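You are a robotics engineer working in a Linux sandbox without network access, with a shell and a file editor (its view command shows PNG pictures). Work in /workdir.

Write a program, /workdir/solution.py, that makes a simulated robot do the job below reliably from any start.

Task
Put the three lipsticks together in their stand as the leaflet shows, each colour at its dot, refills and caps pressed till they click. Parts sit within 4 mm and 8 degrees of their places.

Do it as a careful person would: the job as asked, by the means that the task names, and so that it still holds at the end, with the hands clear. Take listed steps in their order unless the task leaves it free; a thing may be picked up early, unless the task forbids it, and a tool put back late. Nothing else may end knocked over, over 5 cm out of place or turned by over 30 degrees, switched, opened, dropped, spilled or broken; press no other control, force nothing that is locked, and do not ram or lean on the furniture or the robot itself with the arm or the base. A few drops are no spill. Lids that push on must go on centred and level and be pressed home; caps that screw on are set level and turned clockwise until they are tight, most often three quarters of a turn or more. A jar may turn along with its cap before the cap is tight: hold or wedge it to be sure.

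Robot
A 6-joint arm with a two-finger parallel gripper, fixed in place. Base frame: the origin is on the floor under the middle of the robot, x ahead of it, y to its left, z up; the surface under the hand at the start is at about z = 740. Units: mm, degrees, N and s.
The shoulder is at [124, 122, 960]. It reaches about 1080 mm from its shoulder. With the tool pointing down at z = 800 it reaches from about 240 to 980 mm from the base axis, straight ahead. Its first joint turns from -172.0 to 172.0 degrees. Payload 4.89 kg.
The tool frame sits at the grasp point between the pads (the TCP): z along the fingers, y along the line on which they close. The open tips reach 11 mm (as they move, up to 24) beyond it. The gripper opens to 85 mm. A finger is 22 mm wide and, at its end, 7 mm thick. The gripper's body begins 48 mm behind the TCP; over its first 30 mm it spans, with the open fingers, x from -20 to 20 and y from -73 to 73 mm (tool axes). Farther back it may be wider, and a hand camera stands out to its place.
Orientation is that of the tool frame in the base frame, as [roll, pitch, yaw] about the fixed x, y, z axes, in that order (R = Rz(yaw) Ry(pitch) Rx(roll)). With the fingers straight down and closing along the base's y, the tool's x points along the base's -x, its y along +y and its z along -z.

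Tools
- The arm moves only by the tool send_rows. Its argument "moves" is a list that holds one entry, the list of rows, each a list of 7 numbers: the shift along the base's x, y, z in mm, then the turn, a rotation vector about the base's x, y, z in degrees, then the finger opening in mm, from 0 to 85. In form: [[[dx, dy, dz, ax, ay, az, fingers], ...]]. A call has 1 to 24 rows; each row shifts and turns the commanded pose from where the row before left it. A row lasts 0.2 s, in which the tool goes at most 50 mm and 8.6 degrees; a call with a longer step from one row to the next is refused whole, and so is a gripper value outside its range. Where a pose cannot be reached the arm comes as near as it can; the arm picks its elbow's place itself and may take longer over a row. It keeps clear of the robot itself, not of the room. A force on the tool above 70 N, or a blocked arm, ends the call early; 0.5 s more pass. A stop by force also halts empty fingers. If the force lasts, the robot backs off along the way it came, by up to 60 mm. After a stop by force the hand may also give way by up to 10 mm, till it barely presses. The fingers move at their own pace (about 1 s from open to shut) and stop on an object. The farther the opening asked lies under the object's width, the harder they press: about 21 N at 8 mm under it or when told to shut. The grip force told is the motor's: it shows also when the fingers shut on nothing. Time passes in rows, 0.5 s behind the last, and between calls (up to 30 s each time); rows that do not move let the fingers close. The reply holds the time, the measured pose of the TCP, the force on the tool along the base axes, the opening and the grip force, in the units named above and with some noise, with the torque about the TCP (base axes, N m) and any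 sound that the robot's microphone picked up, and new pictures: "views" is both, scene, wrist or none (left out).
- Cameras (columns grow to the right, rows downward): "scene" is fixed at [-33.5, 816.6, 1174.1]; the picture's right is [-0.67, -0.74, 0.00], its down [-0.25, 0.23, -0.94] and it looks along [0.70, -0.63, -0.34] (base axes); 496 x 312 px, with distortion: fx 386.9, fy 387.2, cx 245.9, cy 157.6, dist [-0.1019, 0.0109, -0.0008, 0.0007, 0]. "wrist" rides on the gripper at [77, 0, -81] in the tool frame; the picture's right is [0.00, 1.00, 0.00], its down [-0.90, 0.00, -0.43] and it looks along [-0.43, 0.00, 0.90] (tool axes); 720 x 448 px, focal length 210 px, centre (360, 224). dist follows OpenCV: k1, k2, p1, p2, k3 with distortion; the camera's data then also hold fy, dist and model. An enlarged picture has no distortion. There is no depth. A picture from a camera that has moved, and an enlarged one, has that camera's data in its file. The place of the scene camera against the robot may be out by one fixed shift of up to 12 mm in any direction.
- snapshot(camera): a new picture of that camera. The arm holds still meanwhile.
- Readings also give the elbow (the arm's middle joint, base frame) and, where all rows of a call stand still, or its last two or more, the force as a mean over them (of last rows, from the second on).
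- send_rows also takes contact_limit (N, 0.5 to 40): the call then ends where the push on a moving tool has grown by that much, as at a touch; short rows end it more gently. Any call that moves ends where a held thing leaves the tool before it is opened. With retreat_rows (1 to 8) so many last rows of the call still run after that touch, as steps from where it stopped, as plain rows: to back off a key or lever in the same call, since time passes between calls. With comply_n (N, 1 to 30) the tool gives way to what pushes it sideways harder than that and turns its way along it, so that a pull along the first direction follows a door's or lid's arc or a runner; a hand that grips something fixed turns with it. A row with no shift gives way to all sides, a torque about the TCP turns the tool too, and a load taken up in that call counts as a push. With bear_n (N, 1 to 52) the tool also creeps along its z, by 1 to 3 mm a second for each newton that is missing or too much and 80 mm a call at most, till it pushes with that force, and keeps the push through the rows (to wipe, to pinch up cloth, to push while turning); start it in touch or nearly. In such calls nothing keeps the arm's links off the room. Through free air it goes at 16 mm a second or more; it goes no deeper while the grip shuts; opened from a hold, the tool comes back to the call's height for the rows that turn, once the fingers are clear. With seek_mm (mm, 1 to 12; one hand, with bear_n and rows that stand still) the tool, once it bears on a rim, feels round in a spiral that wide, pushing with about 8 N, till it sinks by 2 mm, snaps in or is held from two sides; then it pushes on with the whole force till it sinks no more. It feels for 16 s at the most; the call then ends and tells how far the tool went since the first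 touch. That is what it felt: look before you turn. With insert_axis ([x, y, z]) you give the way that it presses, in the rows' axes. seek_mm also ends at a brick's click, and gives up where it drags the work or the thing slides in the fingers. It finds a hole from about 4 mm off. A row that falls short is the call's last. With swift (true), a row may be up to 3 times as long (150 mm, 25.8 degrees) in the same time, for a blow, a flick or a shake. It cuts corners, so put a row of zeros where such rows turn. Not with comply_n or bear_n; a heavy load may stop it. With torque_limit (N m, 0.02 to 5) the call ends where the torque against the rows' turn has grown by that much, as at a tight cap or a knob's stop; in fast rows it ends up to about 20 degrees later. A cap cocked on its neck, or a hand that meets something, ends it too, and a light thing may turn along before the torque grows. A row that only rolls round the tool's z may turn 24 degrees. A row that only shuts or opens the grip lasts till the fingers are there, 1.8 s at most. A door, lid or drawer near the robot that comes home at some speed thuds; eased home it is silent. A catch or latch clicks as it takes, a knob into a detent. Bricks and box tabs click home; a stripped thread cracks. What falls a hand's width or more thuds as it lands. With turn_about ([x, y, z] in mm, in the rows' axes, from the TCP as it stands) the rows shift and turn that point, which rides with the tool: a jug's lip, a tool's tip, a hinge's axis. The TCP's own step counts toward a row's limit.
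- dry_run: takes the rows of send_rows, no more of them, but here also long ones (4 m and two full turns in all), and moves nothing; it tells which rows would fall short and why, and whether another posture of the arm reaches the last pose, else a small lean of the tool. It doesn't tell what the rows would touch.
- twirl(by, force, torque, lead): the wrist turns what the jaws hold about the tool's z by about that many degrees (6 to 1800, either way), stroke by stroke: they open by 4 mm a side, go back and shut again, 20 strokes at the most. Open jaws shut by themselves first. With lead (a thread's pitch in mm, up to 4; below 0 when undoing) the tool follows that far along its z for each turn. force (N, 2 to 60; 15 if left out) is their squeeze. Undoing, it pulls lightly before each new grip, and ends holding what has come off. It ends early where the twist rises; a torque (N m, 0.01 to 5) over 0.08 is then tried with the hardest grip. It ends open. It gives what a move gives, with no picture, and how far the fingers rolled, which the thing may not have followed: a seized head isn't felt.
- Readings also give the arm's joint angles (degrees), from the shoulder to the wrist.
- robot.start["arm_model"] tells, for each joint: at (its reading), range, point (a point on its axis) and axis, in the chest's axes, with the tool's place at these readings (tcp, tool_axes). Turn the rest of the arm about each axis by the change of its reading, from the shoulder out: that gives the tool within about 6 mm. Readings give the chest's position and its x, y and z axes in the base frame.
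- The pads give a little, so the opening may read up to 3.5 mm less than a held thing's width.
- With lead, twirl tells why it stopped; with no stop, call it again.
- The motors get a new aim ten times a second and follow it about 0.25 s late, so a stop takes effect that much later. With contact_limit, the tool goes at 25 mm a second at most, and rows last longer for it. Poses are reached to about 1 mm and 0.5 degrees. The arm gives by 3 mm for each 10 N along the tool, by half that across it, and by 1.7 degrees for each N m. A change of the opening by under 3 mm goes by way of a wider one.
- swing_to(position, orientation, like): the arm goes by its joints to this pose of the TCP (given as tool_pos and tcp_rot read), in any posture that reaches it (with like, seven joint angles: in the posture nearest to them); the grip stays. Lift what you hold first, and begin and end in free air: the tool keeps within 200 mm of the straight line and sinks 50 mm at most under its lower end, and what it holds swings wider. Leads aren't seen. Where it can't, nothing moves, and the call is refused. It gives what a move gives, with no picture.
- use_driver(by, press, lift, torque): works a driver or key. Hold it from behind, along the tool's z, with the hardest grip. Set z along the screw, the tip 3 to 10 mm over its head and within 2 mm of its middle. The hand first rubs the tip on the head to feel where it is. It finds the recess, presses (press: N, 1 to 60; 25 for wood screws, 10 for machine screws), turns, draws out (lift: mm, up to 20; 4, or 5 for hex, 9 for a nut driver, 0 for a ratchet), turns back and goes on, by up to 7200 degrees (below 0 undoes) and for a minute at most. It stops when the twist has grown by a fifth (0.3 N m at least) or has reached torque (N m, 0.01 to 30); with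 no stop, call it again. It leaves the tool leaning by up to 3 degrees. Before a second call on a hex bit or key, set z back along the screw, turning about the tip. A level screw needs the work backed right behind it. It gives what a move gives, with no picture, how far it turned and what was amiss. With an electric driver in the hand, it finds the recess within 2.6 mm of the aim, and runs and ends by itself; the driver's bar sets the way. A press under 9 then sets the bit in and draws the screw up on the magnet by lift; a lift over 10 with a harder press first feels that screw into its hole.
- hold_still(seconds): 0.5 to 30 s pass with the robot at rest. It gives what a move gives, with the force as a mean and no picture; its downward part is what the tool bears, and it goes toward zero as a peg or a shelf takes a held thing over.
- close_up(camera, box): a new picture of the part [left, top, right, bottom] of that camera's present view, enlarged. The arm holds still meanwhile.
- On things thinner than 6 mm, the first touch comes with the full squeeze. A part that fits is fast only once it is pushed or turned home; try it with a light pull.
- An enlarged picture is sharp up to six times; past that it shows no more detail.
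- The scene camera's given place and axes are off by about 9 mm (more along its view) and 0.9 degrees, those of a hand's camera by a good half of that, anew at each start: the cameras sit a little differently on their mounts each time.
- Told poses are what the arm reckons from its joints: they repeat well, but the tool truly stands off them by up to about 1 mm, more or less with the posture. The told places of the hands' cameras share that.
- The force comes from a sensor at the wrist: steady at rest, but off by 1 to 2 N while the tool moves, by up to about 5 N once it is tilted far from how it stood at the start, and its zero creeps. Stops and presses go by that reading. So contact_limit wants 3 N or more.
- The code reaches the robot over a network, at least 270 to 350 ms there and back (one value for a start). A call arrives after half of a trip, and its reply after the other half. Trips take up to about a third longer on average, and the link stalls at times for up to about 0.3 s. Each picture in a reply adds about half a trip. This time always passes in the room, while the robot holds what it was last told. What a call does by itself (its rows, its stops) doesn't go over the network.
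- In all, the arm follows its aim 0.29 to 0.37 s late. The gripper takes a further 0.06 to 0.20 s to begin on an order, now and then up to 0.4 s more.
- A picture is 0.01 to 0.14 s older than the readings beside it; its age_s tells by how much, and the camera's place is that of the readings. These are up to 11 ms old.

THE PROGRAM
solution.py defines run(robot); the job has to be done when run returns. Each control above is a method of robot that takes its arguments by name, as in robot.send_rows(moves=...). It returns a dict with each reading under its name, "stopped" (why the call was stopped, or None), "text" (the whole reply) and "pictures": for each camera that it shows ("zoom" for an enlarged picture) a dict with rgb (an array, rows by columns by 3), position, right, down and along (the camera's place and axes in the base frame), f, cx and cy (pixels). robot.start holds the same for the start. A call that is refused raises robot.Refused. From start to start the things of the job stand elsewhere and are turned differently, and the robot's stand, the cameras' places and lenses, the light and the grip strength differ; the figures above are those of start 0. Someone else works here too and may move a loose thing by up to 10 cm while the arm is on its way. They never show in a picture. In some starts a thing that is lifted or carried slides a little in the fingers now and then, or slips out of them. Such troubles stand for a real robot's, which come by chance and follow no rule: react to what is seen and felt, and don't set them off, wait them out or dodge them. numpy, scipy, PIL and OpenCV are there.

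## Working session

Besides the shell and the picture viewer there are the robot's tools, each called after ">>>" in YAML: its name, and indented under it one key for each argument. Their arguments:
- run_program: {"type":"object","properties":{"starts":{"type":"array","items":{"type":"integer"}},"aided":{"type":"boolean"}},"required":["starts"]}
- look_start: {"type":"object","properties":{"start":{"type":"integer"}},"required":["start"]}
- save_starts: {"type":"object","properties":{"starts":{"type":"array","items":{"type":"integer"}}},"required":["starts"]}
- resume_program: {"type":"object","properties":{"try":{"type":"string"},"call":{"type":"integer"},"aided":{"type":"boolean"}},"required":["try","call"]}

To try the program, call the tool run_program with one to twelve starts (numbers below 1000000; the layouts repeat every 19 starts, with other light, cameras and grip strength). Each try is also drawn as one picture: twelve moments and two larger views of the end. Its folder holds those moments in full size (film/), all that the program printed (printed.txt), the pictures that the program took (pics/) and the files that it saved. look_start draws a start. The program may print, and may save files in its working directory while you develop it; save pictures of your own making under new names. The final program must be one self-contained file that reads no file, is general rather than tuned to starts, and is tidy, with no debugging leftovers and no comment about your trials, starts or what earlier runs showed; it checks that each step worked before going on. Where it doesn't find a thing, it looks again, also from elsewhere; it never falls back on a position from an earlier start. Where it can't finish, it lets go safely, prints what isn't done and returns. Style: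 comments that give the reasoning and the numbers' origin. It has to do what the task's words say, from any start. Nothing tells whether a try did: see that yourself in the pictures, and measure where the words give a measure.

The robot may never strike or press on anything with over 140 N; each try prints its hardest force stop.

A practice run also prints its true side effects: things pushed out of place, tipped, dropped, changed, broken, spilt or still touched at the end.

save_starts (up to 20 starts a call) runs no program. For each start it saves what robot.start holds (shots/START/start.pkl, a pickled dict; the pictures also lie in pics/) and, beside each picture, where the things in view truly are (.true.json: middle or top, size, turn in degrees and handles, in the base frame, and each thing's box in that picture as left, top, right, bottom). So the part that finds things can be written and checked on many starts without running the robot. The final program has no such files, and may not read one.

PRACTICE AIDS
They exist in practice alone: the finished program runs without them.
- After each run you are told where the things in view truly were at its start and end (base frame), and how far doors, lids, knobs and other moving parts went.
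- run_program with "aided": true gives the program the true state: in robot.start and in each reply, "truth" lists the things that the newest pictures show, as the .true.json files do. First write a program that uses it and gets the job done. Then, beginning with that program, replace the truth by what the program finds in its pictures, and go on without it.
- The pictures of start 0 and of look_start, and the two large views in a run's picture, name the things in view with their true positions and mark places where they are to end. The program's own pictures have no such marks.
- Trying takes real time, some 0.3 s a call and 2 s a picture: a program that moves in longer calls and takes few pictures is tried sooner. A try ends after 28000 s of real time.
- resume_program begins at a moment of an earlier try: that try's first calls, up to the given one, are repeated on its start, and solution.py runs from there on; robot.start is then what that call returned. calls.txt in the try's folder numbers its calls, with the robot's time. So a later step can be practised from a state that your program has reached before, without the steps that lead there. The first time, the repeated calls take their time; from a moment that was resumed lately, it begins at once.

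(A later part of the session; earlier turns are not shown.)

```bash
cd /workdir && cat src/a_head.py src/b_view.py && cat dev.py
```

```text
"""Puts three lipsticks together in their stand: the cases, then the refills, then the caps.

Every thing is found by matching a model of its outline and its colours to pictures of the hand
camera.  Each part is looked at again just before it is gripped and just before it goes in, and
each step is checked by feel, by its click and by sight.  Units are mm, degrees and N.
"""
import contextlib
import functools
import itertools
from dataclasses import dataclass, field, replace

import cv2
import numpy as np
from scipy.optimize import least_squares
from scipy.spatial.transform import Rotation

# ---------------------------------------------------------------------------------------------
# The things.  Their sizes were measured on enlarged pictures; where they are is never assumed.
# ---------------------------------------------------------------------------------------------
TABLE = 740.0                        # from the robot's data
FLOORS = (TABLE, TABLE + 4)          # a part stands on the table or on a tray's floor
RACK_DEPTH = 18.0                    # the rack hides that much of a refill
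STAND_TOP = TABLE + 24
STAND_HALF = (90.0, 35.0)            # half its length and half its width
DOT_RADIUS, HOLE_RADIUS = 7.0, 11.8
DOT_PITCH = 55.0                     # from one dot, or hole, to the next
DOT_Y, HOLE_Y = -22.0, 4.4           # the two rows, across the stand from its middle
LEAFLET_HALF, LEAFLET_SLOPE = 213.0, 310.0     # half its width, and its length up the face
LEAFLET_DEPTH = 195.0                          # from its foot line to the back of its prop
LEAFLET_RISE = np.array([0.52, 0.0, 0.854])    # up its face: it leans back by 31 degrees
COLOURS = ('purple', 'orange', 'red')          # as the leaflet lists them
PAINTS = COLOURS + ('gold', 'grey', 'wood', 'black', 'clear')

# Bounds on the match scores, each between what the thing itself and what its likenesses score.
GOOD_LEAFLET = 0.4                   # 0.5 and more when in full view; a table's edge up to 0.3
GOOD_DOT = 0.4                       # about half of a dot's score
GOOD_PART = 0.2                      # 0.25 and more from afar; anything else up to 0.14
SURE_PART = 0.28                     # 0.38 and more from close by; an empty seat up to 0.18

# The arm and the hand, from the robot's data.
ARM_AXIS = np.array([60.0, 0.0])     # of the first joint
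SHOULDER_Z = 960.0
TIP = 23.0                           # the finger tips beyond the TCP, at 20 to 40 mm of opening
FINGER = 11.0                        # half a finger's width
WIDE, READY, SHUT = 85.0, 40.0, 0.0  # openings: to look, round a part (9 mm a side), to grip
TRAVEL_Z = 900.0                     # a held part passes 14 mm over a capped lipstick
SURVEY_Z = 1050.0                    # the finger tips pass 20 mm over the leaflet
TURNING_LEANS = (35.0, -55.0)        # a quarter turn apart; past 35 the camera meets the table

UP = np.array([0.0, 0.0, 1.0])
PLUMB = np.cos(np.radians(12))       # a part that leans less than this counts as standing


@dataclass(frozen=True)
class Shape:
    """A turned part.  Heights count from its foot; the paint 'own' is the part's colour."""
    height: float
    radius: float
    walls: tuple      # (from, to, radius): straight flanks
    rings: tuple      # (height, radius): rims and changes of colour, seen on the near side
    ends: tuple       # (height, radius) of the foot's and the top's rim, seen all round
    bore: tuple       # (height, radius) of an opening in the top, if there is one
    coat: tuple       # (height, radius, paint) on the flank
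    lid: tuple        # (height, radius, paint) on the top face
    band: float       # a height that is gold, while as far from the other end it is not
    tips: float       # where the finger tips take it: clear of what it is pushed into
    seat: float       # z of its foot when it is home
    mouth: float      # z at which its foot meets the stand or the part below it


SHAPES = {
    'case': Shape(
        height=36, radius=11, walls=((2, 34, 11),), rings=((1.1, 11), (30.75, 11), (34.45, 11)),
        ends=((1.1, 11), (34.9, 11)), bore=((35.1, 8.2),),
        coat=((4, 11, 'own'), (13, 11, 'own'), (20, 11, 'own'), (27, 11, 'own')),
        lid=((36, 9.5, 'own'),), band=32.6, tips=23, seat=TABLE + 8, mouth=STAND_TOP),
    'refill': Shape(
        height=66, radius=7.85, walls=((1, 47, 7.85), (50, 60, 5.9)),
        rings=((0.4, 7.85), (25.8, 7.85), (48, 6)), ends=((0.4, 7.85), (64.4, 3)), bore=(),
        coat=((22, 8, 'black'), (32, 8, 'gold'), (42, 8, 'gold'), (54, 6, 'own'), (60, 5.5, 'own')),
        lid=((64, 2.5, 'own'),), band=44, tips=33, seat=TABLE + 16, mouth=TABLE + 44),
    'cap': Shape(
        height=45, radius=11, walls=((1, 43, 11),), rings=((0.3, 11), (5.8, 11), (41.55, 11)),
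        ends=((0.3, 11), (43.8, 11)), bore=(),
        coat=((3, 11, 'gold'), (16, 11, 'own'), (24, 11, 'own'), (32, 11, 'own')),
        lid=((45, 6.5, 'gold'),), band=4.7, tips=24, seat=TABLE + 44.5, mouth=TABLE + 82),
}
STEPS = list(itertools.product(SHAPES, COLOURS))     # as on the leaflet: cases, refills, caps


@dataclass(eq=False)
class Part:
    kind: str
    colour: str                      # 'clear' for a cap; '' to match it by its edges alone
    foot: np.ndarray                 # the middle of the end that belongs at the bottom
    axis: np.ndarray = field(default_factory=UP.copy)
    sunk: float = 0.0                # how much of it, from the foot, is hidden in what it stands in
    score: float = 0.0

    @property
    def shape(self):
        return SHAPES[self.kind]

    @property
    def middle(self):
        return self.foot + self.axis * self.shape.height / 2

    @property
    def upright(self):
        return self.axis[2] > PLUMB

    @property
    def lying(self):
        """Flat, or leaning on something."""
        return abs(self.axis[2]) < PLUMB

    @property
    def floor(self):
        """The z of its lowest point."""
        return (self.middle[2] - abs(self.axis[2]) * self.shape.height / 2
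                - np.hypot(*self.axis[:2]) * self.shape.radius)

    @property
    def opening(self):
        """Of the fingers round it; just 4 mm a side if it has fallen, maybe close to something."""
        return 2 * self.shape.radius + 8 if self.lying else READY

    def moved(self, by, rot=np.eye(3)):
        return replace(self, foot=by + rot @ self.foot, axis=rot @ self.axis)

    def reversed(self):
        return replace(self, foot=self.foot + self.axis * self.shape.height, axis=-self.axis)


# ---------------------------------------------------------------------------------------------
# Geometry
# ---------------------------------------------------------------------------------------------
def unit(v):
    return v / np.maximum(np.linalg.norm(v, axis=-1, keepdims=True), 1e-9)


def ramp(x, start, end):
    """0 at start and 1 at end, level beyond them."""
    return np.clip((x - start) / (end - start), 0, 1)


def rotation(vector):
    return Rotation.from_rotvec(vector, degrees=True).as_matrix()


def turn(yaw):
    """The matrix, or the matrices, of a turn about z."""
    return rotation(np.multiply.outer(yaw, UP))


def at_height(xy, z):
    xy = np.asarray(xy, float)[..., :2]
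    return np.concatenate([xy, np.broadcast_to(z, xy.shape[:-1])[..., None]], -1)


def grid(*ranges):
    return np.stack(np.meshgrid(*ranges, indexing='ij'), -1).reshape(-1, len(ranges))


def square(centre, half, step):
    return centre[:2] + grid(*[np.arange(-half, half + step / 2, step)] * 2)


def circle(radius, count):
    """Points of a level circle about the origin."""
    return radius * turn(np.linspace(0, 360, count, endpoint=False))[:, :, 0]


def placed(poses, points, z):
    """Points given in a thing's own axes, for each of its poses (x, y, yaw)."""
    return at_height(poses, z)[:, None] + points @ turn(poses[:, 2]).transpose(0, 2, 1)


def wrap(angle):
    return (angle + 180) % 360 - 180


def heading(v):
    return np.degrees(np.arctan2(v[..., 1], v[..., 0]))


def bearing(point):
    """The direction of a point from the arm's first joint."""
    return heading(point[..., :2] - ARM_AXIS)


def apart(a, b):
    """The level distance between points."""
    return np.linalg.norm(a[..., :2] - b[..., :2], axis=-1)


# ---------------------------------------------------------------------------------------------
# Pictures, and how well a model matches them
# ---------------------------------------------------------------------------------------------
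def camera_axes(picture):
    """The picture's right, down and along as the columns of a true rotation."""
    u, _, vt = np.linalg.svd(np.array([picture[k] for k in ('right', 'down', 'along')], float).T)
    return u @ vt


def tints(rgb):
    """log(red / green) and log(green / blue): they do not change with the exposure.

    The blur and the offset of 6 keep the grain of dark pixels from looking like colour.
    """
    log = np.log(cv2.GaussianBlur(rgb.astype(np.float32), (0, 0), 0.8) + 6)
    return log[..., :2] - log[..., 1:]


def white_from_table(rgb):
    """A camera's colour cast, roughly: the table is the largest yellowish thing in view."""
    tint = tints(rgb)[rgb.max(2) > 45]               # without the black fingers
    if len(tint) == 0:
        return np.zeros(2)
    yellowest = tint[tint[:, 1] > np.percentile(tint[:, 1], 85) - 0.1]
    return np.median(yellowest, 0) - (0.12, 0.26)    # the wood's tint against the white stand


class View:
    """A picture without distortion, its camera, and where in it the fingers hide nothing."""

    def __init__(self, picture, white, mount_error, unhidden):
        self.rgb = np.asarray(picture['rgb'])
        self.told = np.array(picture['position'], float), camera_axes(picture)
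        self.f = float(picture['f'])
        self.centre = np.array([picture['cx'], picture['cy']]) - 0.5   # pixels count from corners
        self.unhidden = unhidden
        self.correct(mount_error)
        self.rate_paints(white)
        self._edges = {}

    def correct(self, mount_error):
        """Takes the camera to be off its told place by a shift and a turn, in its own axes."""
        eye, axes = self.told
        self.eye = eye + axes @ mount_error[:3]
        self.axes = axes @ rotation(mount_error[3:])

    def rate_paints(self, white):
        """Rates each pixel from 0 to 1 for each paint; the bounds lie between measured tints."""
        a, b = np.moveaxis(tints(self.rgb) - np.float32(white), 2, 0)
        hue, chroma = np.degrees(np.arctan2(b, a)), np.hypot(a, b)

        def hues(low, high):
            return ramp(hue, low - 5, low + 5) * ramp(hue, high + 5, high - 5)

        # Wood has the hue of gold but a chroma near 0.25; nothing else here is red or purple.
        tinted, vivid = ramp(chroma, 0.2, 0.35), ramp(chroma, 0.38, 0.55)
        yellow = ramp(0.42 * a + 0.9 * b, 0.09, 0.18)        # along the wood's tint
        light = self.rgb.max(2) / max(np.percentile(self.rgb.max(2), 80), 1)
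        maps = {'purple': tinted * hues(-95, -17), 'red': tinted * hues(-17, 28),
                'orange': vivid * hues(28, 61), 'gold': vivid * hues(61, 100),
                'grey': (1 - yellow) * ramp(chroma, 0.4, 0.28),
                'wood': yellow * ramp(chroma, 0.65, 0.5) * hues(45, 90),
                'black': ramp(light, 0.45, 0.25) * (1 - vivid)}
        maps['clear'] = maps['grey'] + maps['wood'] / 2      # a cap greys the wood behind it
        self.paints = np.stack([maps[paint] for paint in PAINTS], -1).astype(np.float32)

    def project(self, points):
        q = (points - self.eye) @ self.axes
        return q[..., :2] / np.maximum(q[..., 2:], 1e-3) * self.f + self.centre

    def scale(self, point):
        """Pixels for each mm at that point."""
        return self.f / max((point - self.eye) @ self.axes[:, 2], 30)

    def edges(self, blur):
        """Each pixel's edge direction (as a doubled angle), of length near 1 on any clear edge.

        Dividing by the contrast nearby makes faint edges, such as a clear cap's, count like
        strong ones, and keeps the peak on the edge's middle.
        """
        blur = 2 ** (np.round(2 * np.log2(np.clip(blur, 1.4, 11))) / 2)    # few sizes: each is kept
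        if blur not in self._edges:
            log = cv2.GaussianBlur(np.log(self.rgb.astype(np.float32) + 20), (0, 0), blur)
            log = 2 * log - log.mean(2, keepdims=True)    # colour counts twice against shading
            dy, dx = np.gradient(log * np.float32(blur), axis=(0, 1))
            xx, xy, yy = (dx * dx).mean(2), (dx * dy).mean(2), (dy * dy).mean(2)
            # 0.03 is above the grain of the wood and of the camera.
            norm = self.unhidden / (3 * cv2.GaussianBlur(xx + yy, (0, 0), 2 * blur) + 0.03 ** 2)
            self._edges[blur] = np.dstack([(yy - xx) * norm, -2 * xy * norm, self.unhidden])
        return self._edges[blur]

    def edge_match(self, points, tangents, blur):
        """For each point: how much of an edge runs along its tangent, and whether it is in view."""
        uv = self.project(points)
        du, dv = np.moveaxis(unit(self.project(points + 0.1 * tangents) - uv), -1, 0)
        uv = np.clip(uv, -9, 9999).astype(np.float32)
        seen = cv2.remap(self.edges(blur), uv[..., 0], uv[..., 1], cv2.INTER_LINEAR)
        return seen[..., 0] * (du * du - dv * dv) + seen[..., 1] * 2 * du * dv, seen[..., 2]

    def paint_match(self, points, paints):
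        """For each point: how well it shows its paint, and whether it is in view."""
        u, v = np.moveaxis(np.rint(np.clip(self.project(points), -9, 9999)).astype(int), -1, 0)
        rows, columns = self.unhidden.shape
        inside = (u >= 0) & (u < columns) & (v >= 0) & (v < rows)
        u, v = u * inside, v * inside
        seen = inside * self.unhidden[v, u]
        return self.paints[v, u, paints] * seen, seen


def mean_match(matches, least):
    """The weighted mean over (match, seen, weight) of several views, for each pose tried.

    A pose of which less than `least` of one whole view is seen loses in proportion.
    """
    total = sum((match * weight).sum(-1) for match, _, weight in matches)
    seen = sum((seen * weight).sum(-1) for _, seen, weight in matches)
    whole = np.max([np.broadcast_to(w, m.shape).sum(-1) for m, _, w in matches], 0)
    return total / np.maximum(seen, least * whole + 1e-6)


def painted(views, points, paint, least=0.5):
    """The share of the points that show this paint, for each pose tried."""
    return mean_match([(*v.paint_match(points, PAINTS.index(paint)), 1.0) for v in views], least)


def edged(views, points, tangents, blur, least=0.5):
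    """How well edges run through the points, within about `blur` mm, for each pose tried."""
    middle = points[0].mean(0)
    return mean_match([(*v.edge_match(points, tangents, blur * v.scale(middle)), 1.0)
                       for v in views], least)


def outlined(views, poses, lines, z, blur, least=0.5):
    """Like edged, for lines given as (points, tangents) in a thing's own axes."""
    points = np.vstack([points for points, _ in lines])
    tangents = np.vstack([np.broadcast_to(tangents, points.shape) for points, tangents in lines])
    return edged(views, placed(poses, points, z), placed(poses * UP, tangents, 0.0), blur, least)


def climb(score, start, steps, levels):
    """Pattern search for the best score near start.  score(poses, size) is told the step's size."""
    pose = np.array(start, float)
    pattern = grid(*[(0, -step, step) for step in steps])
    for level in range(levels):
        size = 0.5 ** level
        for _ in range(6):
            values = score(pose + pattern * size, size)
            best = int(np.argmax(values))
            pose = pose + pattern[best] * size
            if best == 0:
                break
    return pose, float(values[best])


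def peaks(poses, values, spacing, count):
    """The best poses that lie at least `spacing` from each other in x and y."""
    found, values = [], np.array(values, float)
    while len(found) < count and values.max(initial=-np.inf) > -np.inf:
        found.append(poses[np.argmax(values)])
        values[apart(poses, found[-1]) < spacing] = -np.inf
    return found
import pickle, time, numpy as np
from sol import *
from data import load, pic, RUNS
from tl import draw, undist
from PIL import Image
CAL=pickle.load(open('calib.pkl','rb'))
def mask(p,pos,R,opening):
    v=View.__new__(View); eye=np.array(p['position']); ax=camera_axes(p)
    px=np.stack(np.meshgrid(np.arange(720),np.arange(448)),-1)-[p['cx']-.5,p['cy']-.5]
    ray=at_height(px/p['f'],1.)@ax.T@R; e=(eye-pos)@R; hid=np.zeros((448,720),bool)
    for x in (13,-13):
        t=(x-e[0])/np.minimum(ray[...,0],-1e-6); y=e[1]+t*ray[...,1]; z=e[2]+t*ray[...,2]
        hid|=(z<26)&(np.abs(y)>opening/2-1)&(np.abs(y)<opening/2+45)|(z<-40)
    return (~hid).astype(np.float32)
def white(run):
    S=load(run); s=[s for s in S if s['tag'] in('centre','top')][0]; return white_from_table(pic(s['file'])['rgb'])
def view(s,w,X=np.zeros(6)):
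    p=pic(s['file']); return View(p,w,X[:6],mask(p,s['pos'],s['R'],s['opening']))
def sheet(ims,cols,scale,out='v/a.png'):
    ims=[cv2.resize(i,None,fx=scale,fy=scale,interpolation=cv2.INTER_AREA) for i in ims]
    while len(ims)%cols: ims.append(ims[0]*0)
    Image.fromarray(np.vstack([np.hstack(ims[i:i+cols]) for i in range(0,len(ims),cols)])).save(out)
import glob, os, types
class Run:
        s.path=path; s.d=pickle.load(open(path+'/shots.pkl','rb'))
        F=[f for f in sorted(glob.glob(path+'/pics/*.png'),key=lambda f:int(os.path.basename(f).split('_')[0])) if not os.path.basename(f).startswith('000')]
        F=F[len(F)-len(s.d['shots']):]
        s.shots={h['n']:dict(h,file=f) for h,f in zip(s.d['shots'],F)}
        s.start=pickle.load(open('shots/0/start.pkl','rb'))
    def arm(s,n):
        h=s.shots[n]; a=Arm(types.SimpleNamespace(start=s.start)); a.read(dict(tool_pos=h['pos'],tcp_rot=h['rot'],opening=h['opening'],text='')); a.white=s.d['white']; a.mount_error=s.d['X']; return a
    def view(s,n):
        a=s.arm(n); p=pic(s.shots[n]['file']); return View(p,a.white,a.mount_error,a.unhidden(p))
    def rgb(s,n):
        im=pic(s.shots[n]['file'])['rgb'].copy(); cv2.putText(im,str(n),(8,30),0,1,(0,255,0),2); return im
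def outline(v,p,sunk=0,im=None,col=(0,255,0)):
    got=[]; o=v.edge_match
    v.edge_match=lambda P,T,b:(got.append(P),o(P,T,b))[1]
    w=Silhouette(v,p,p.foot[None],p.axis,sunk).edges(1)[2]; del v.edge_match
    return draw(v,got[0][0][w[0]>.3],col,im)
```

```bash
cd /workdir && cat src/h_job.py
```

```text
# ---------------------------------------------------------------------------------------------
# The job
# ---------------------------------------------------------------------------------------------
def grip_pose(part, yaw, lean, along=0.4):
    """The tool's pose with the fingers round the part; round a fallen one, so far along it."""
    dip = FINGER * abs(np.sin(np.radians(lean)))     # of a leaning finger's lower corner
    if part.upright:
        tips = part.foot + UP * (part.shape.tips + dip / 2)
    else:
        tips = part.foot + part.axis * along * part.shape.height
    if part.lying:
        tips[2] = part.middle[2] - part.shape.radius + 3 + dip     # 3 mm clear of the floor
    return tips - TIP * tool(yaw, lean)[:, 2], yaw, lean


def turning_grips(part):
    """The grips from which a quarter turn of the lean sets a lying part upright."""
    yaws = heading(-part.axis), heading(part.axis)
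    return [grip_pose(part, yaw, lean) for yaw, lean in zip(yaws, TURNING_LEANS)]


class Job:
    def __init__(self, robot):
        self.arm = Arm(robot)
        self.table = Table(self.arm)
        self.held = None         # the part in the fingers, in the tool's axes
        self.last_seen = None    # where to begin looking if the part being worked on is missing

    def work(self):
        self.table.look_round()
        self.table.survey()
        for kind, colour in STEPS:
            self.assemble(kind, colour)
            self.table.seated[kind, colour] = self.table.at_home(kind, colour)
        self.arm.rise(TRAVEL_Z + 60)      # the finger tips end 100 mm over the lipsticks

    def assemble(self, kind, colour):
        """Brings one part home.  A fallen part takes up to three rounds to be set up again."""
        self.last_seen, self.arm.heard, self.table.tried = None, '', []
        for _ in range(12):
            try:
                if self.held:
                    self.set_down()
                part = self.locate(kind, colour)
                home = self.table.at_home(kind, colour).foot
                if (apart(part.foot, home) < 8 and abs(part.foot[2] - home[2]) < 2
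                        and (kind == 'case' or self.arm.clicked)):
                    return          # an earlier round has brought it home after all
                self.pick(part)
                if part.upright:
                    self.insert(colour)
                    return
            except Upset as upset:
                print(f'The {kind} for the {colour} lipstick: {upset}.')
                self.back_off()
        raise GiveUp(f'the {kind} for the {colour} lipstick did not go in')

    def locate(self, kind, colour):
        """The part to take next; it no longer counts as in the way."""
        known = self.table.known(kind, colour)
        if known and self.last_seen is None:
            part = best_first(known)[0]
            self.table.loose.remove(part)
        else:
            part = self.table.search(kind, colour, self.last_seen)
        self.last_seen = part.middle
        return part

    def back_off(self):
        """Straight up out of trouble, with the fingers open unless they still hold the part."""
        arm = self.arm
        if self.held:
            arm.fingers(SHUT)
            if not self.gripping():
                self.last_seen, self.held = self.in_hand().middle, None
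        if not self.held and arm.grip == SHUT:
            arm.fingers(READY)
        arm.move(at_height(arm.pos, max(arm.pos[2], TRAVEL_Z)))

    def let_go(self):
        """Leaves the hand empty and clear of everything."""
        for _ in range(3):
            with contextlib.suppress(Upset, self.arm.robot.Refused):
                self.back_off()
                if self.held:
                    self.set_down()
                return

    # -- holding ------------------------------------------------------------------------------
    def gripping(self):
        """The pads give, so the opening may read up to 3.5 mm under the part's width."""
        return -4.5 < self.arm.opening - 2 * self.held.shape.radius < 2

    def check_grip(self):
        if not self.gripping():
            raise Upset('it slipped out of the fingers')

    def hold(self, part):
        self.held = replace(part, sunk=0.0).moved(-self.arm.pos @ self.arm.rot, self.arm.rot.T)

    def in_hand(self):
        return self.held.moved(self.arm.pos, self.arm.rot)

    def upright_lean(self):
        """The lean of the tool at which the held part stands upright."""
        return np.degrees(np.arctan2(-self.held.axis[0], -self.held.axis[2]))

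    def release(self):
        self.arm.fingers(READY - 4)       # narrower than the room that was checked for the hand
        self.held = None
        self.arm.rise()

    def measure_hold(self):
        """Measures the part in the fingers, where it may have slid."""
        arm = self.arm
        self.check_grip()
        view = arm.look_at(self.in_hand().middle, 40)
        part, side = replace(self.in_hand(), colour=''), arm.rot[:, 1]    # the fingers shade it
        # One view hardly tells depth.  Most slides go along the part, so that is tried first, and
        # a slide to the side or a swing counts only if it fits clearly better.
        fit = fit_part([view], part, [shift(part.axis, 8), shift(side, 2)], step=0.4)
        ahead, ray = np.cross(side, part.axis), unit(part.middle - view.eye)
        free = fit_part([view], fit, [shift(np.cross(side, ray), 12), shift(ray, 12, 4),
                                      swing(ahead, 16)])
        note('hold', fit, (fit.foot - part.foot) @ arm.rot, 'free', (free.foot - fit.foot) @ arm.rot, free.axis @ ahead, free.score - fit.score)
        if free.score > fit.score + 0.06 and np.linalg.norm(free.foot - fit.foot) > 2:
            note('SLID')
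            fit = free
        if fit.score < GOOD_PART:
            raise Upset('it is not seen in the fingers')
        self.hold(replace(fit, colour=self.held.colour))

    # -- picking and setting down -------------------------------------------------------------
    def grips(self, part):
        """The poses in which the part can be taken.  A lean keeps the hand off the leaflet."""
        if part.lying:
            # Without room for a turning grip it is taken from above and laid down better.
            # Past 0.6 of its length the fingers would be on a refill's soft end.
            return ([pose for pose in turning_grips(part) if self.table.room(pose) > 8]
                    or [grip_pose(part, heading(sign * part.axis), lean, along)
                        for along in (0.4, 0.2, 0.6) for sign in (-1, 1) for lean in (0, 20)])
        leans = (0, 10, 15, 20, 25, 30) if part.upright else TURNING_LEANS
        return [grip_pose(part, bearing(part.middle) + side, lean)
                for lean in leans for side in range(-90, 91, 15)]

    def see(self, part, reach):
        """Looks at a loose part from here; gives it as it is seen, and the view."""
        view = self.arm.look_at(part.middle, 45)
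        fit = fit_part([view], part, level_moves(part, reach))
        note('see', fit, fit.foot - part.foot)
        if fit.score < GOOD_PART:
            raise Upset('it is not where it was')
        return fit, view

    def pick(self, part):
        arm, table = self.arm, self.table
        pos, yaw, lean = table.choose(self.grips(part), part.opening)
        offset, arm.grip = pos - part.middle, part.opening
        arm.travel(pos, yaw, lean)
        part, far = self.see(part, 8)
        # Someone may move it while the hand comes down: a last look from 10 mm over its top.
        top = 2 * part.middle[2] - part.floor
        arm.go(at_height(part.middle + offset, top + 10 + TIP), yaw, lean)
        part, near = self.see(part, 4)
        if part.upright and not table.over_stand(part.middle):
            # Only on the right floor do the two views, and the part's size in them, agree.
            ray = part.middle - near.eye
            part = best_first(fit_part([far, near], part.moved(ray * (z - part.floor) / ray[2]),
                                       level_moves(part, 1.5)) for z in FLOORS)[0]
            note('floor', part)
        if fit_either_way([far, near], part, level_moves(part, 1.5)).axis @ part.axis < 0:
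            raise Upset('it is the other way round')
        # The last way down stops at a touch (4 N is just above the sensor's error).  A finger
        # that meets a tray's rim beside a fallen part may still be low enough to take it.
        pos = part.middle + offset
        if arm.move(pos, yaw, lean, step=5, contact_limit=4) and np.linalg.norm(arm.pos - pos) > 8:
            raise Upset('the fingers met something on their way down')
        arm.fingers(SHUT)
        self.hold(part)
        note('grip', arm.opening, self.held.foot, self.held.axis)
        if not self.gripping():
            self.held = None
            raise Upset('the fingers did not close on it')
        self.held.foot[1] = self.held.axis[1] = 0.0       # the pads centre and align it

    def set_down(self):
        """Puts the held part on bare table: upright if the grip allows, else lying."""
        arm, table, poses, roomy = self.arm, self.table, [], []
        low, high = min(TURNING_LEANS) - 7, max(TURNING_LEANS) + 7      # 7 for a slanting grip
        lean = min((wrap(self.upright_lean() + by) for by in (0, 90, -90)),
                   key=lambda lean: not low < lean < high)
        for spot, side in itertools.product(table.spots, range(-120, 121, 15)):
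            yaw = bearing(spot) + side
            part = self.held.moved(np.zeros(3), tool(yaw, lean))
            pos = spot - at_height(part.middle, part.floor)
            part = part.moved(pos)
            poses.append((pos, yaw, lean))
            # There must be room to take it up again.
            if (table.gap(np.array([part.foot, part.reversed().foot])) > 25
                    and (part.upright or max(map(table.room, turning_grips(part))) > 11)):
                roomy.append(poses[-1])
        pos, yaw, lean = table.choose(roomy or poses)
        arm.travel(pos, yaw, lean)
        arm.go(pos + 12 * UP, yaw, lean)
        arm.slide(-17 * UP, step=3, contact_limit=4)      # till it touches, should it have slid
        self.check_grip()
        part = self.in_hand()
        note('set down', part)
        axis = UP if part.upright else unit(at_height(part.axis, 0.0))
        table.loose.append(replace(part, axis=axis))
        self.last_seen = None
        self.release()

    # -- inserting ----------------------------------------------------------------------------
    def over_hole(self, colour, z, yaw):
        """The tool's pose that has the held part upright over its hole, with its foot at z."""
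        foot, lean = at_height(self.table.stand.hole(colour), z), self.upright_lean()
        return foot - tool(yaw, lean) @ self.held.foot, yaw, lean

    def carry(self, colour):
        """Goes over the hole and measures the stand from there; tells the yaw that it took.

        From there the arm errs as it will when inserting.  The held part may hide two dots; one
        will do if it has not moved.
        """
        table = self.table
        for _ in range(3):
            stand = table.stand
            pos, yaw, lean = table.choose([
                self.over_hole(colour, self.held.shape.seat, bearing(stand.hole(colour)) + side)
                for side in range(-90, 91, 15)])
            self.arm.travel(pos, yaw, lean)
            view = self.arm.look_at((stand.hole(colour) + stand.dot(stand.order[1])) / 2, 80)
            dots = dots_near(view, stand, 6)
            seen = fit_stand(stand, dots)
            note('stand', len(dots), seen.pose - stand.pose)
            if len(dots) > 1 or (dots and apart(seen.pose, stand.pose) < 2):
                table.move_stand(seen)
                return yaw
            table.find_stand_again()
        raise Upset('the dots of the stand are not seen')

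    def push_in(self, hole):
        """Pushes the held part straight down to its seat; tells how many mm it ends above it."""
        arm = self.arm

        def short():
            self.check_grip()
            return self.in_hand().foot[2] - self.held.shape.seat

        # The joints stick and slip by about 0.4 mm sideways: nudge till it is centred.
        for _ in range(6):
            miss = at_height(hole - self.in_hand().foot, 0.0)
            if np.linalg.norm(miss) < 0.45:
                break
            arm.slide(0.7 * miss)
        arm.heard = ''
        # The aim lies 5 mm past the seat, since the arm gives by 3 mm for each 10 N.  A chamfer
        # may stop a push as it centres the part, so push on while that gains anything.
        for _ in range(4):
            before = short()
            arm.slide(-UP * (before + 5), step=3, contact_limit=8)
            note('INSERT', self.held.kind, miss[:2], 'short', short(), arm.heard)
            if short() < 2.5 or short() > before - 0.5:
                break
        if short() > 5:         # it stands on the rim: feel round for the hole
            arm.send(arm.still(3), bear_n=10, seek_mm=4, insert_axis=[0, 0, -1])
            note('SEEK', short(), arm.heard)
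        if short() < 5 and self.held.kind != 'case' and not arm.clicked:
            arm.slide(-10 * UP, step=2, contact_limit=20)       # harder, for a stiff catch
            note('PRESS', short(), arm.heard)
        return short()

    def insert(self, colour):
        arm, table = self.arm, self.table
        kind, mouth = self.held.kind, self.held.shape.mouth
        yaw = self.carry(colour)
        self.measure_hold()
        for attempt in range(3):
            # It may slide on the way down too, so it is measured again 10 mm over the mouth.
            arm.go(*self.over_hole(colour, mouth + 10, yaw))
            self.measure_hold()
            arm.go(*self.over_hole(colour, mouth + 4, yaw))
            short = self.push_in(table.stand.hole(colour))
            # A case makes no sound.  Another part that is pressed to its depth twice is home too.
            if arm.clicked or (abs(short) < 2.5 and (kind == 'case' or attempt > 0)):
                break
            arm.slide(UP * (mouth + 10 - self.in_hand().foot[2]))
        else:
            raise Upset('it does not go home')
        home = table.at_home(kind, colour)
        self.last_seen = home.middle
        self.release()
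        fit = fit_part([arm.look_at(home.middle, 45)], home, level_moves(home, 5))
        note('seated', fit, fit.foot - home.foot)
        if fit.score < SURE_PART:
            raise Upset('it is not seen in its seat')


def run(robot):
    job = Job(robot)
    try:
        job.work()
    except (GiveUp, Upset, robot.Refused) as why:
        job.let_go()
        left = [f'{kind} ({colour})' for kind, colour in STEPS
                if (kind, colour) not in job.table.seated]
        print(f'Not finished, as {why}.  Not in the stand: {", ".join(left) or "nothing"}.')
```

```bash
cd /workdir && cat src/g_table.py
```

```text
# ---------------------------------------------------------------------------------------------
# What is known of the things on the table, and the looking that keeps it up to date
# ---------------------------------------------------------------------------------------------
def own_colour(kind, colour):
    return 'clear' if kind == 'cap' else colour


class Table:
    def __init__(self, arm):
        self.arm = arm
        self.leaflet = self.stand = None
        self.loose = []          # parts on the table, in a tray or in the rack
        self.seated = {}         # parts in the stand, by (kind, colour of their dot)
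        self.spots = []          # places of bare table, to set a part down on
        self.tried = []          # the poses chosen so far for the present part

    # -- room for the hand --------------------------------------------------------------------
    def from_leaflet(self, points):
        """Points in the leaflet's axes: x from its foot line to its back, z from the table."""
        return (points - at_height(self.leaflet, TABLE)) @ turn(self.leaflet[2])

    def leaflet_gap(self, points):
        """How far the points are outside the wedge of the leaflet and its prop."""
        x, y, z = self.from_leaflet(points).T
        return np.max([z * LEAFLET_RISE[0] - x * LEAFLET_RISE[2], np.abs(y) - LEAFLET_HALF,
                       z - LEAFLET_SLOPE * LEAFLET_RISE[2], x - LEAFLET_DEPTH], 0)

    def stand_gap(self, points):
        x, y, z = ((points - at_height(self.stand.pose, STAND_TOP)) @ turn(self.stand.pose[2])).T
        return np.max([np.abs(x) - STAND_HALF[0], np.abs(y) - STAND_HALF[1], z], 0)

    def over_stand(self, points):
        return self.stand_gap(at_height(points, TABLE)) < 0

    def gap(self, points, target=None):
        """The least distance of the points from the known things, but for those at the target."""
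        gaps = [self.leaflet_gap(points)]
        if target is None or not self.over_stand(target):
            gaps.append(self.stand_gap(points))
        for part in self.loose + list(self.seated.values()):
            if target is None or apart(part.middle, target) > 8:
                along = (points - part.middle) @ part.axis
                aside = np.linalg.norm(points - part.middle - np.outer(along, part.axis), axis=1)
                gaps.append(np.maximum(aside - part.shape.radius,
                                       np.abs(along) - part.shape.height / 2))
        return np.min(gaps)

    def room(self, pose, opening=READY):
        """How near the hand comes to anything in this pose; -inf if the arm can't take it.

        More than 12 mm is no better.  Each earlier try of the pose takes 6 mm off, since something
        unknown may be in its way.  Past 125 degrees of yaw the last joint nears its end stop.
        """
        pos, yaw, lean = pose
        rot = tool(yaw, lean)
        if (abs(wrap(yaw - bearing(pos))) > 125 or not reachable(pos, rot)
                or not reachable(at_height(pos, TRAVEL_Z), rot)):
            return -np.inf
        tries = sum(np.linalg.norm(pos - old) < 10 and np.trace(rot.T @ tool(*angles)) > 2.9
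                    for old, *angles in self.tried)        # within 10 mm and 18 degrees
        gap = self.gap(pos + hand_points(opening) @ rot.T, target=pos + TIP * rot[:, 2])
        return min(gap, 12) - 6 * tries

    def choose(self, poses, opening=READY):
        """Of (pos, yaw, lean), the one with room for the hand that turns and leans least.

        A turn of 45 degrees costs as much as 1 mm of room, and so does a lean of 5.
        """
        worth = [self.room((pos, yaw, lean), opening) - abs(wrap(yaw - bearing(pos))) / 45
                 - abs(lean) / 5 for pos, yaw, lean in poses]
        if max(worth, default=-np.inf) == -np.inf:
            raise Upset('the place is out of reach')
        note('choose', self.room(poses[np.argmax(worth)], opening), wrap(poses[np.argmax(worth)][1] - bearing(poses[np.argmax(worth)][0])), poses[np.argmax(worth)][2])
        self.tried.append(poses[np.argmax(worth)])
        return self.tried[-1]

    # -- first looks --------------------------------------------------------------------------
    def set_white(self, views):
        self.arm.white = white_from_table(np.vstack([view.rgb for view in views]))
        for view in views:
            view.rate_paints(self.arm.white)

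    def look_round(self):
        """Finds the leaflet, from above the start or from further places with table under them.

        The hand turns to both sides, since the picture's wide side reaches 750 mm and more.
        """
        arm, views = self.arm, []
        arm.rise(SURVEY_Z + 80)
        start = arm.pos
        for aside in (0, -40, 40, -80, 80):
            ahead, pos = bearing(start) + aside, start
            if aside:
                # With table for 140 mm beyond the hand, no wall can be near it.
                line = at_height(ARM_AXIS, TABLE) + np.outer(range(480, 640, 20), turn(ahead)[:, 0])
                if painted(views, line, 'wood', 1.0) < 0.7:
                    continue
                arm.move(start, bearing(start), 0)
                pos = at_height(line[0], start[2])
            for side in (-70, 0, 70):
                arm.move(pos, ahead + side, 0)        # a pose that falls short serves too
                views.append(arm.picture())
            self.set_white(views)
            self.leaflet, fit = find_leaflet(views[-3:])
            note('leaflet', self.leaflet, fit)
            if fit > GOOD_LEAFLET:
                return
        raise GiveUp('the leaflet, and with it the place of work, was not found')

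    def view_from(self, pos, yaw):
        """Goes to look down from above the leaflet's height, as near to pos as the arm reaches."""
        arm, ahead = self.arm, bearing(pos)
        yaw, outward = ahead + np.clip(wrap(yaw - ahead), -110, 110), turn(ahead)[:, 0]
        z = SURVEY_Z + (35 if arm.grip == SHUT else 0)       # a held part hangs below the tips
        pos = at_height(ARM_AXIS, z) + outward * max(apart(pos, ARM_AXIS), 330)
        while not reachable(pos, tool(yaw, 0)):
            pos -= 10 * outward
        arm.rise()
        arm.straighten()
        if self.leaflet_gap(np.linspace(arm.pos, pos, 20)).min() < 110:    # the camera's reach
            arm.rise(z)
        if arm.grip != SHUT:
            arm.grip = WIDE
        arm.move(pos, yaw, 0)

    def viewpoints(self):
        """Yields views of the table before the leaflet: three places cover it, four more follow.

        The places are in the leaflet's axes; from each, about 1000 by 440 mm are in view.
        """
        for x, y, side in ((-150, 0, 0), (-150, -220, 0), (-150, 220, 0), (-120, 180, 65),
                           (-300, 100, 20), (-300, -100, -20), (-120, -180, -65)):
            if self.stand:      # the parts are to both sides of the stand
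                y += self.from_leaflet(at_height(self.stand.pose, TABLE))[1]
            self.view_from(at_height(self.leaflet, 0.0) + turn(self.leaflet[2]) @ (x, y, 0),
                           self.leaflet[2] + side)
            yield self.arm.look_wide()

    def places(self, around=None, reach=0):
        """Points 4 mm apart where a thing may rest: round a point, or wherever the views reach."""
        if around is None:
            own = at_height(grid(np.arange(-480, 100, 4.0), np.arange(-640, 640, 4.0)), 0.0)
            places = placed(self.leaflet[None], own, np.mean(FLOORS))[0]
        else:
            places = at_height(square(around, reach, 4.0), np.mean(FLOORS))
        if self.stand:
            places[self.over_stand(places), 2] = STAND_TOP
        return places[self.leaflet_gap(places) > 0]

    def survey(self):
        """Finds the stand, measures the camera's mount on it, and finds the nine parts."""
        views = []
        for count, pair in enumerate(self.viewpoints(), 1):
            if not views:
                self.set_white(pair)
            views += pair
            if not self.stand:
                self.stand = find_stand(pair, self.places())
                if self.stand:
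                    self.measure_mount()
                    for view in views:
                        view.correct(self.arm.mount_error)
            if self.stand and count >= 3:
                self.take_stock(views)
                if sum(part.score > GOOD_PART for part in self.loose) == len(STEPS):
                    break
        if not self.stand:
            raise GiveUp('the stand was not found')
        # With the mount measured, these nearer views place the leaflet better.
        pose, fit = climb(lambda poses, size: leaflet_edges(views, poses, 6 * size),
                          self.leaflet, (6, 6, 1.5), 3)
        note('leaflet again', pose, fit)
        if fit > GOOD_LEAFLET:
            self.leaflet = pose
        self.find_spots(views)

    def measure_mount(self):
        """The camera sits up to 8 mm off its told place; a case has under 1 mm of play in its hole.

        Turning the hand shows the offset across the tool, and looking aslant the offset along it.
        """
        arm, hand, low = self.arm, hand_points(WIDE), TRAVEL_Z - STAND_TOP
        for _ in range(3):
            centre, views = at_height(self.stand.pose, STAND_TOP), []
            ahead = bearing(centre)
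            for side, offset in ((0, (0, 0, 200)), (-75, (-30, 0, low)), (0, (-40, 90, low)),
                                 (0, (-40, -90, low)), (75, (-30, 0, low)), (0, (20, 0, low))):
                pos, rot = centre + turn(ahead) @ offset, tool(ahead + side, 0)
                if reachable(pos, rot) and self.leaflet_gap(pos + hand @ rot.T).min() > 25:
                    arm.move(pos, ahead + side, 0)
                    views.append(arm.look_at(centre, 75))
            error, stand, miss = fit_mount(views, self.stand)
            note('mount', error, stand.pose, miss)
            if miss < 0.4:          # half the play; more means that the stand was moved meanwhile
                arm.mount_error, self.stand = error, stand
                return
            self.find_stand_again()
        raise GiveUp('the hand camera could not be calibrated on the stand')

    def take_stock(self, views):
        """The best case and refill of each colour, and the three best caps.

        A doubtful match is kept too: the hand stays clear of it, and looks before it grips.
        """
        places = self.places()
        places = places[~self.over_stand(places)]
        found = find_standing(views, Part('cap', 'clear', None), places, 12)
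        for colour in COLOURS:
            found += find_standing(views, Part('case', colour, None), places, 3)
            found += find_standing(views, Part('refill', colour, None, sunk=RACK_DEPTH), places, 3)
        self.loose = []
        for part in distinct(found):
            note('stock', part)
            wanted = len(COLOURS) if part.kind == 'cap' else 1
            if part.score > GOOD_PART / 2 and len(self.known(part.kind, part.colour)) < wanted:
                self.loose.append(part)

    def known(self, kind, colour):
        return [p for p in self.loose if (p.kind, p.colour) == (kind, own_colour(kind, colour))]

    def find_spots(self, views):
        """Places near the stand with bare wood for 55 mm all round, as a turning hand needs.

        The arm reaches both turning leans from 430 to 760 mm off its axis.
        """
        places = at_height(self.places()[::7], TABLE)
        places = places[np.abs(apart(places, ARM_AXIS) - 595) < 165]
        discs = places[:, None] + np.vstack([circle(radius, 12) for radius in (15, 35, 55)])
        bare = painted(views, discs, 'wood', 1.0)
        for part in self.loose:
            if part.kind == 'refill':      # their tray, up to 130 mm off, looks much like wood
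                bare[apart(places, part.foot) < 175] -= 0.2
        self.spots = peaks(places, bare - apart(places, self.stand.pose) / 5000, 70, 6)

    # -- looking again ------------------------------------------------------------------------
    def views_round(self, point, half):
        """Yields views of the table round a point from three sides, past any held part."""
        for side, beyond in ((-45, 50), (45, 50), (0, -30)):
            yaw = bearing(point) + side
            self.view_from(point + beyond * turn(yaw)[:, 0], yaw)
            yield self.arm.look_at(at_height(point, STAND_TOP), half)

    def close_views(self, point):
        """Two enlarged views of a point from the height of travel, from its left and its right."""
        views, above, self.arm.grip = [], at_height(point, TRAVEL_Z), READY
        for sign in (-1, 1):
            self.arm.travel(*self.choose([(above, bearing(point) + sign * side, lean)
                                          for side in (50, 80) for lean in (0, 15, 30)]))
            views.append(self.arm.look_at(point, 55))
        return views

    def find_stand_again(self):
        """Looks for the stand round its last place: it is 180 mm long and may be 100 mm off."""
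        old, views = at_height(self.stand.pose, TABLE), []
        for view in self.views_round(old, 190):
            views.append(view)
            new = find_stand(views, self.places(old, 200))
            if new:
                self.move_stand(new)
                return
        raise GiveUp('the stand was not found again')

    def move_stand(self, stand):
        """What is seated in the stand has moved with it."""
        self.stand = stand
        for kind, colour in self.seated:
            self.seated[kind, colour] = self.at_home(kind, colour)

    def at_home(self, kind, colour):
        """The part as it belongs.  Its colours don't count there: a cap shows the refill's."""
        shape = SHAPES[kind]
        return Part(kind, '', at_height(self.stand.hole(colour), shape.seat),
                    sunk=0 if kind == 'cap' else shape.mouth - shape.seat)

    def look_in_stand(self, kind, colour):
        """The part if it is at its place in the stand, home or up to 12 mm short of it."""
        guess = self.at_home(kind, colour).moved(6 * UP)
        part = fit_part(self.close_views(guess.middle), guess,
                        level_moves(guess, 5) + [shift(UP, 6)], step=1)
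        note('in stand', part)
        return part if part.score > SURE_PART else None

    def look_for(self, kind, colour, views, places):
        """The part, however it rests on one of the places, if a close look bears the match out."""
        part = Part(kind, own_colour(kind, colour), None)
        found = find_lying(views, part, places, 8)
        if kind == 'refill':
            found += find_standing(views, replace(part, sunk=RACK_DEPTH), places, 4)
        else:
            found += find_standing(views, part, places, 8)
            found += find_standing(views, replace(part, axis=-UP), places, 4)
        others = self.loose + list(self.seated.values())
        guesses = [p for p in distinct(found) if p.score > GOOD_PART / 2
                   and all(np.linalg.norm(p.middle - other.middle) > 18 for other in others)]
        note('guesses', *guesses)
        for guess in guesses[:3]:
            with contextlib.suppress(Upset):       # a guess that is out of reach is passed over
                close = self.close_views(guess.middle)
                fit = fit_either_way(close, guess, level_moves(guess, 5) + [shift(UP, 3)], step=1)
                note('close', fit)
                for _ in range(2):      # it may lean on a rim or in a hole, well above the floor
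                    if fit.score <= SURE_PART:
                        fit = find_leaning(close, replace(fit, sunk=0.0))
                        note('leaning', fit)
                if fit.score > SURE_PART:
                    return fit
        return None

    def search(self, kind, colour, last_seen):
        """Looks for a part: in the stand and round where it was last seen, then all over.

        Someone may move it by 100 mm; one that falls may roll farther.
        """
        part, views = None, []
        if last_seen is not None:
            if apart(last_seen, self.stand.hole(colour)) < 60:
                part = self.look_in_stand(kind, colour)
            part = part or self.look_for(kind, colour, list(self.views_round(last_seen, 160)),
                                         self.places(last_seen, 170))
        if part:
            return part
        for count, pair in enumerate(self.viewpoints(), 1):
            views = views[-4:] + pair
            if count in (3, 5, 7):      # with the views from three places at a time
                part = self.look_for(kind, colour, views, self.places())
                if part:
                    return part
        raise GiveUp(f'the {own_colour(kind, colour)} {kind} was not found')
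```

```bash
cd /workdir && cat src/f_arm.py; grep -h mount runs/*/log.txt | awk '{print $NF}' | sort -n | tr '\n' ' '
```

```text
# ---------------------------------------------------------------------------------------------
# The arm.  The fingers always close along a level line, so a yaw and a lean give the tool's
# orientation: at yaw 0 the camera is on the -x side, and a lean points the fingers away from it.
# ---------------------------------------------------------------------------------------------
class Upset(Exception):
    """A step did not work; the job can go on after a new look."""


class GiveUp(Exception):
    """The job can't be finished."""


OUT_OF_REACH = 'out of reach'        # a reply tells this in its text only


def tool(yaw, lean):
    return turn(yaw) @ rotation((0, -lean, 0)) @ np.diag([-1.0, 1, -1])


def reachable(pos, rot):
    """Whether the two long links (817 mm together) span to the wrist without stretching out.

    From the arm model: the wrist is 242 mm behind the TCP, 134 mm beside the links' plane, and
    its first joint is another 100 mm off.  It can't come nearer to the arm's axis than 240 mm.
    """
    wrist = pos - 242 * rot[:, 2] - at_height(ARM_AXIS, SHOULDER_Z)
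    out = np.hypot(*wrist[:2])
    if out < 240:
        return False
    first = np.arctan2(wrist[1], wrist[0]) - np.arcsin(134 / out)
    aside = np.array([-np.sin(first), np.cos(first), 0])
    return np.linalg.norm(wrist - 134 * aside - 100 * unit(np.cross(rot[:, 2], aside))) < 805


@functools.cache
def hand_points(opening):
    """Points all over the hand, in the tool's axes, from the robot's data and with a margin."""
    def box(x, y, z, step):
        return grid(*[np.linspace(a, b, int((b - a) / step) + 2) for a, b in (x, y, z)])

    half = opening / 2
    return np.vstack([box((-FINGER, FINGER), (-half - 14, half + 14), (-15, TIP), 6),   # fingers
                      box((-20, 20), (-half - 33, half + 33), (-80, -15), 10),          # knuckles
                      box((-42, 42), (-42, 42), (-200, -75), 20),                       # body
                      box((55, 99), (-22, 22), (-115, -62), 11)])                       # camera


class Arm:
    def __init__(self, robot):
        self.robot = robot
        self.heard = ''
        self.read(robot.start)
        self.grip = WIDE                 # the opening that is asked for
        self.white, self.mount_error = np.zeros(2), np.zeros(6)
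        self.lens = robot.start['pictures']['wrist']
        self.size = np.array(self.lens['rgb'].shape[1::-1], float)
        self.mounts = []
        self.place_by(self.lens)

    def read(self, reply):
        """Takes a reply's readings in; tells why the call was stopped, or None."""
        self.pos = np.array(reply['tool_pos'], float)
        self.rot = Rotation.from_euler('xyz', reply['tcp_rot'], degrees=True).as_matrix()
        self.opening = reply['opening']
        self.heard += str(reply.get('heard') or '')
        return reply.get('stopped') or (OUT_OF_REACH if OUT_OF_REACH in reply['text'] else None)

    def place_by(self, picture):
        """Takes the tool's pose from a picture's camera, so that the two agree exactly.

        The camera's told place in the tool is averaged over all pictures: each pair of readings
        gives it to about 0.3 mm.
        """
        eye, axes = np.array(picture['position'], float), camera_axes(picture)
        self.mounts.append(np.vstack([(eye - self.pos) @ self.rot, self.rot.T @ axes]))
        mount = np.mean(self.mounts, 0)
        self.eye, self.eye_axes = mount[0], Rotation.from_matrix(mount[1:]).as_matrix()
        self.rot = axes @ self.eye_axes.T
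        self.pos = eye - self.rot @ self.eye

    @property
    def yaw(self):
        return np.degrees(np.arctan2(-self.rot[0, 1], self.rot[1, 1]))

    @property
    def lean(self):
        return np.degrees(np.arctan2(self.rot[:, 2] @ turn(self.yaw)[:, 0], -self.rot[2, 2]))

    @property
    def clicked(self):
        return 'snap' in self.heard or 'click' in self.heard

    # -- moving -------------------------------------------------------------------------------
    def send(self, rows, **stops):
        """Runs the rows, 24 to a call; tells why they were stopped, or None."""
        for first in range(0, len(rows), 24):
            moves = [[[float(x) for x in row] for row in rows[first:first + 24]]]
            stopped = self.read(self.robot.send_rows(moves=moves, views='none', **stops))
            if stopped:
                return stopped
        return None

    def still(self, count=1):
        """Rows without a move, in which the arm settles or the fingers go to their opening."""
        return [[0] * 6 + [self.grip]] * count

    def fingers(self, opening):
        self.grip = opening
        self.send(self.still())

    def move(self, pos, yaw=None, lean=None, step=40.0, **stops):
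        """Goes in a straight line; tells why it was stopped, or None.

        A row may go 50 mm and 8.6 degrees.  The rows count from the measured pose, so each move
        makes up for the last one's error.  The yaw goes the way round that keeps the wrist's last
        joint away from its end stops.
        """
        yaw, lean = self.yaw if yaw is None else yaw, self.lean if lean is None else lean
        swept = (wrap(yaw - bearing(pos)) - wrap(self.yaw - bearing(self.pos))
                 + wrap(bearing(pos) - bearing(self.pos)))
        by = pos - self.pos
        count = int(max(np.linalg.norm(by) / step, np.hypot(swept, lean - self.lean) / 8)) + 1
        rots = [self.rot] + [tool(self.yaw + swept * t, self.lean + (lean - self.lean) * t)
                             for t in np.arange(1, count + 1) / count]
        rows = [[*by / count, *Rotation.from_matrix(b @ a.T).as_rotvec(degrees=True), self.grip]
                for a, b in zip(rots, rots[1:])]
        return self.send(rows + self.still(), **stops)

    def slide(self, by, step=40.0, **stops):
        """A shift without any turn.  Straight down, it keeps its line to about 0.15 mm."""
        count = int(np.linalg.norm(by) / step) + 1
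        return self.send([[*by / count, 0, 0, 0, self.grip]] * count + self.still(), **stops)

    def go(self, pos, yaw, lean):
        """A move that nothing should stop."""
        stopped = self.move(pos, yaw, lean)
        if stopped:
            raise Upset(f'the arm was stopped: {stopped}')

    def rise(self, z=TRAVEL_Z):
        """Straight up to this height if the tool is below it; above TRAVEL_Z, as far as it can."""
        stopped = self.pos[2] < z - 3 and self.slide(UP * (z - self.pos[2]))
        if stopped and (stopped != OUT_OF_REACH or self.pos[2] < TRAVEL_Z - 5):
            raise Upset(f'the arm was stopped: {stopped}')

    def straighten(self):
        """Takes a steep lean back, lest the wrist sweep through the leaflet on the next way."""
        if abs(self.lean) > 32:
            self.go(self.pos, self.yaw, np.clip(self.lean, -20, 20))

    def travel(self, pos, yaw, lean):
        """Up, and across to above this pose; a steep lean is taken only once it is there."""
        self.rise()
        self.straighten()
        if abs(lean) > 32:
            self.go(at_height(pos, TRAVEL_Z), yaw, np.clip(lean, -20, 20))
        self.go(at_height(pos, TRAVEL_Z), yaw, lean)

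    # -- looking ------------------------------------------------------------------------------
    def unhidden(self, picture):
        """1 for each pixel whose ray passes the fingers and the gripper's body, with 1 mm to spare.

        A finger is up to 16 mm thick along its pad; behind that its links stand out by 30 more.
        """
        rows, columns = picture['rgb'].shape[:2]
        pixels = np.dstack(np.meshgrid(np.arange(columns), np.arange(rows)))
        rays = at_height((pixels - (picture['cx'], picture['cy'])) / picture['f'], 1.0)
        rays = rays @ (self.eye_axes @ rotation(self.mount_error[3:])).T
        eye = self.eye + self.eye_axes @ self.mount_error[:3]
        hidden = np.zeros((rows, columns), bool)
        for face in (FINGER + 1, -FINGER - 1):
            met = eye + rays * (face - eye[0]) / np.minimum(rays[..., :1], -1e-6)
            outside, z = np.abs(met[..., 1]) - self.opening / 2, met[..., 2]
            hidden |= (z < TIP + 2) & (outside > -0.5) & (outside < 16 + 30 * ramp(z, 0, -30))
            hidden |= z < -40
        return np.float32(~hidden)

    def picture(self, box=None):
        """A new view through the hand camera, of its whole frame or enlarged from a box of it."""
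        if box is None:
            picture = self.robot.snapshot(camera='wrist')['pictures']['wrist']
        else:
            reply = self.robot.close_up(camera='wrist', box=[float(x) for x in box])
            picture = reply['pictures']['zoom']
        self.place_by(picture)
        return View(picture, self.white, self.mount_error, self.unhidden(picture))

    def look_at(self, point, half):
        """A view that shows `half` mm to each side of the point; it is sharp up to six times."""
        q = ((point - self.pos) @ self.rot - self.eye) @ self.eye_axes
        f, depth = self.lens['f'], max(q[2], 30)
        span = self.size * np.clip(f * half / depth / self.size[1], 1 / 12, 1 / 2)
        middle = (self.lens['cx'], self.lens['cy']) + f * q[:2] / depth
        middle = np.clip(middle, span, self.size - span)
        return self.picture([*(middle - span), *(middle + span)])

    def look_wide(self):
        """Two enlarged views that cover the frame above the fingers, which begin at 59 % of it."""
        width, height = self.size * 0.59
        return [self.picture([left, 0, left + width, height]) for left in (0, self.size[0] - width)]
0.04 0.05 0.05 0.05 0.06 0.06 0.07 0.07 0.07 0.07 0.08 0.08 0.08 0.08 0.08 0.09 0.09 0.09 0.09 0.09 0.09 0.09 0.10 0.10 0.10 0.10 0.10 0.10 0.11 0.11 0.11 0.11 0.12 0.12 0.12 0.13 0.13 0.14 0.14 0.14 0.15 0.15 0.17 0.18 0.41 0.43 0.47 
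```

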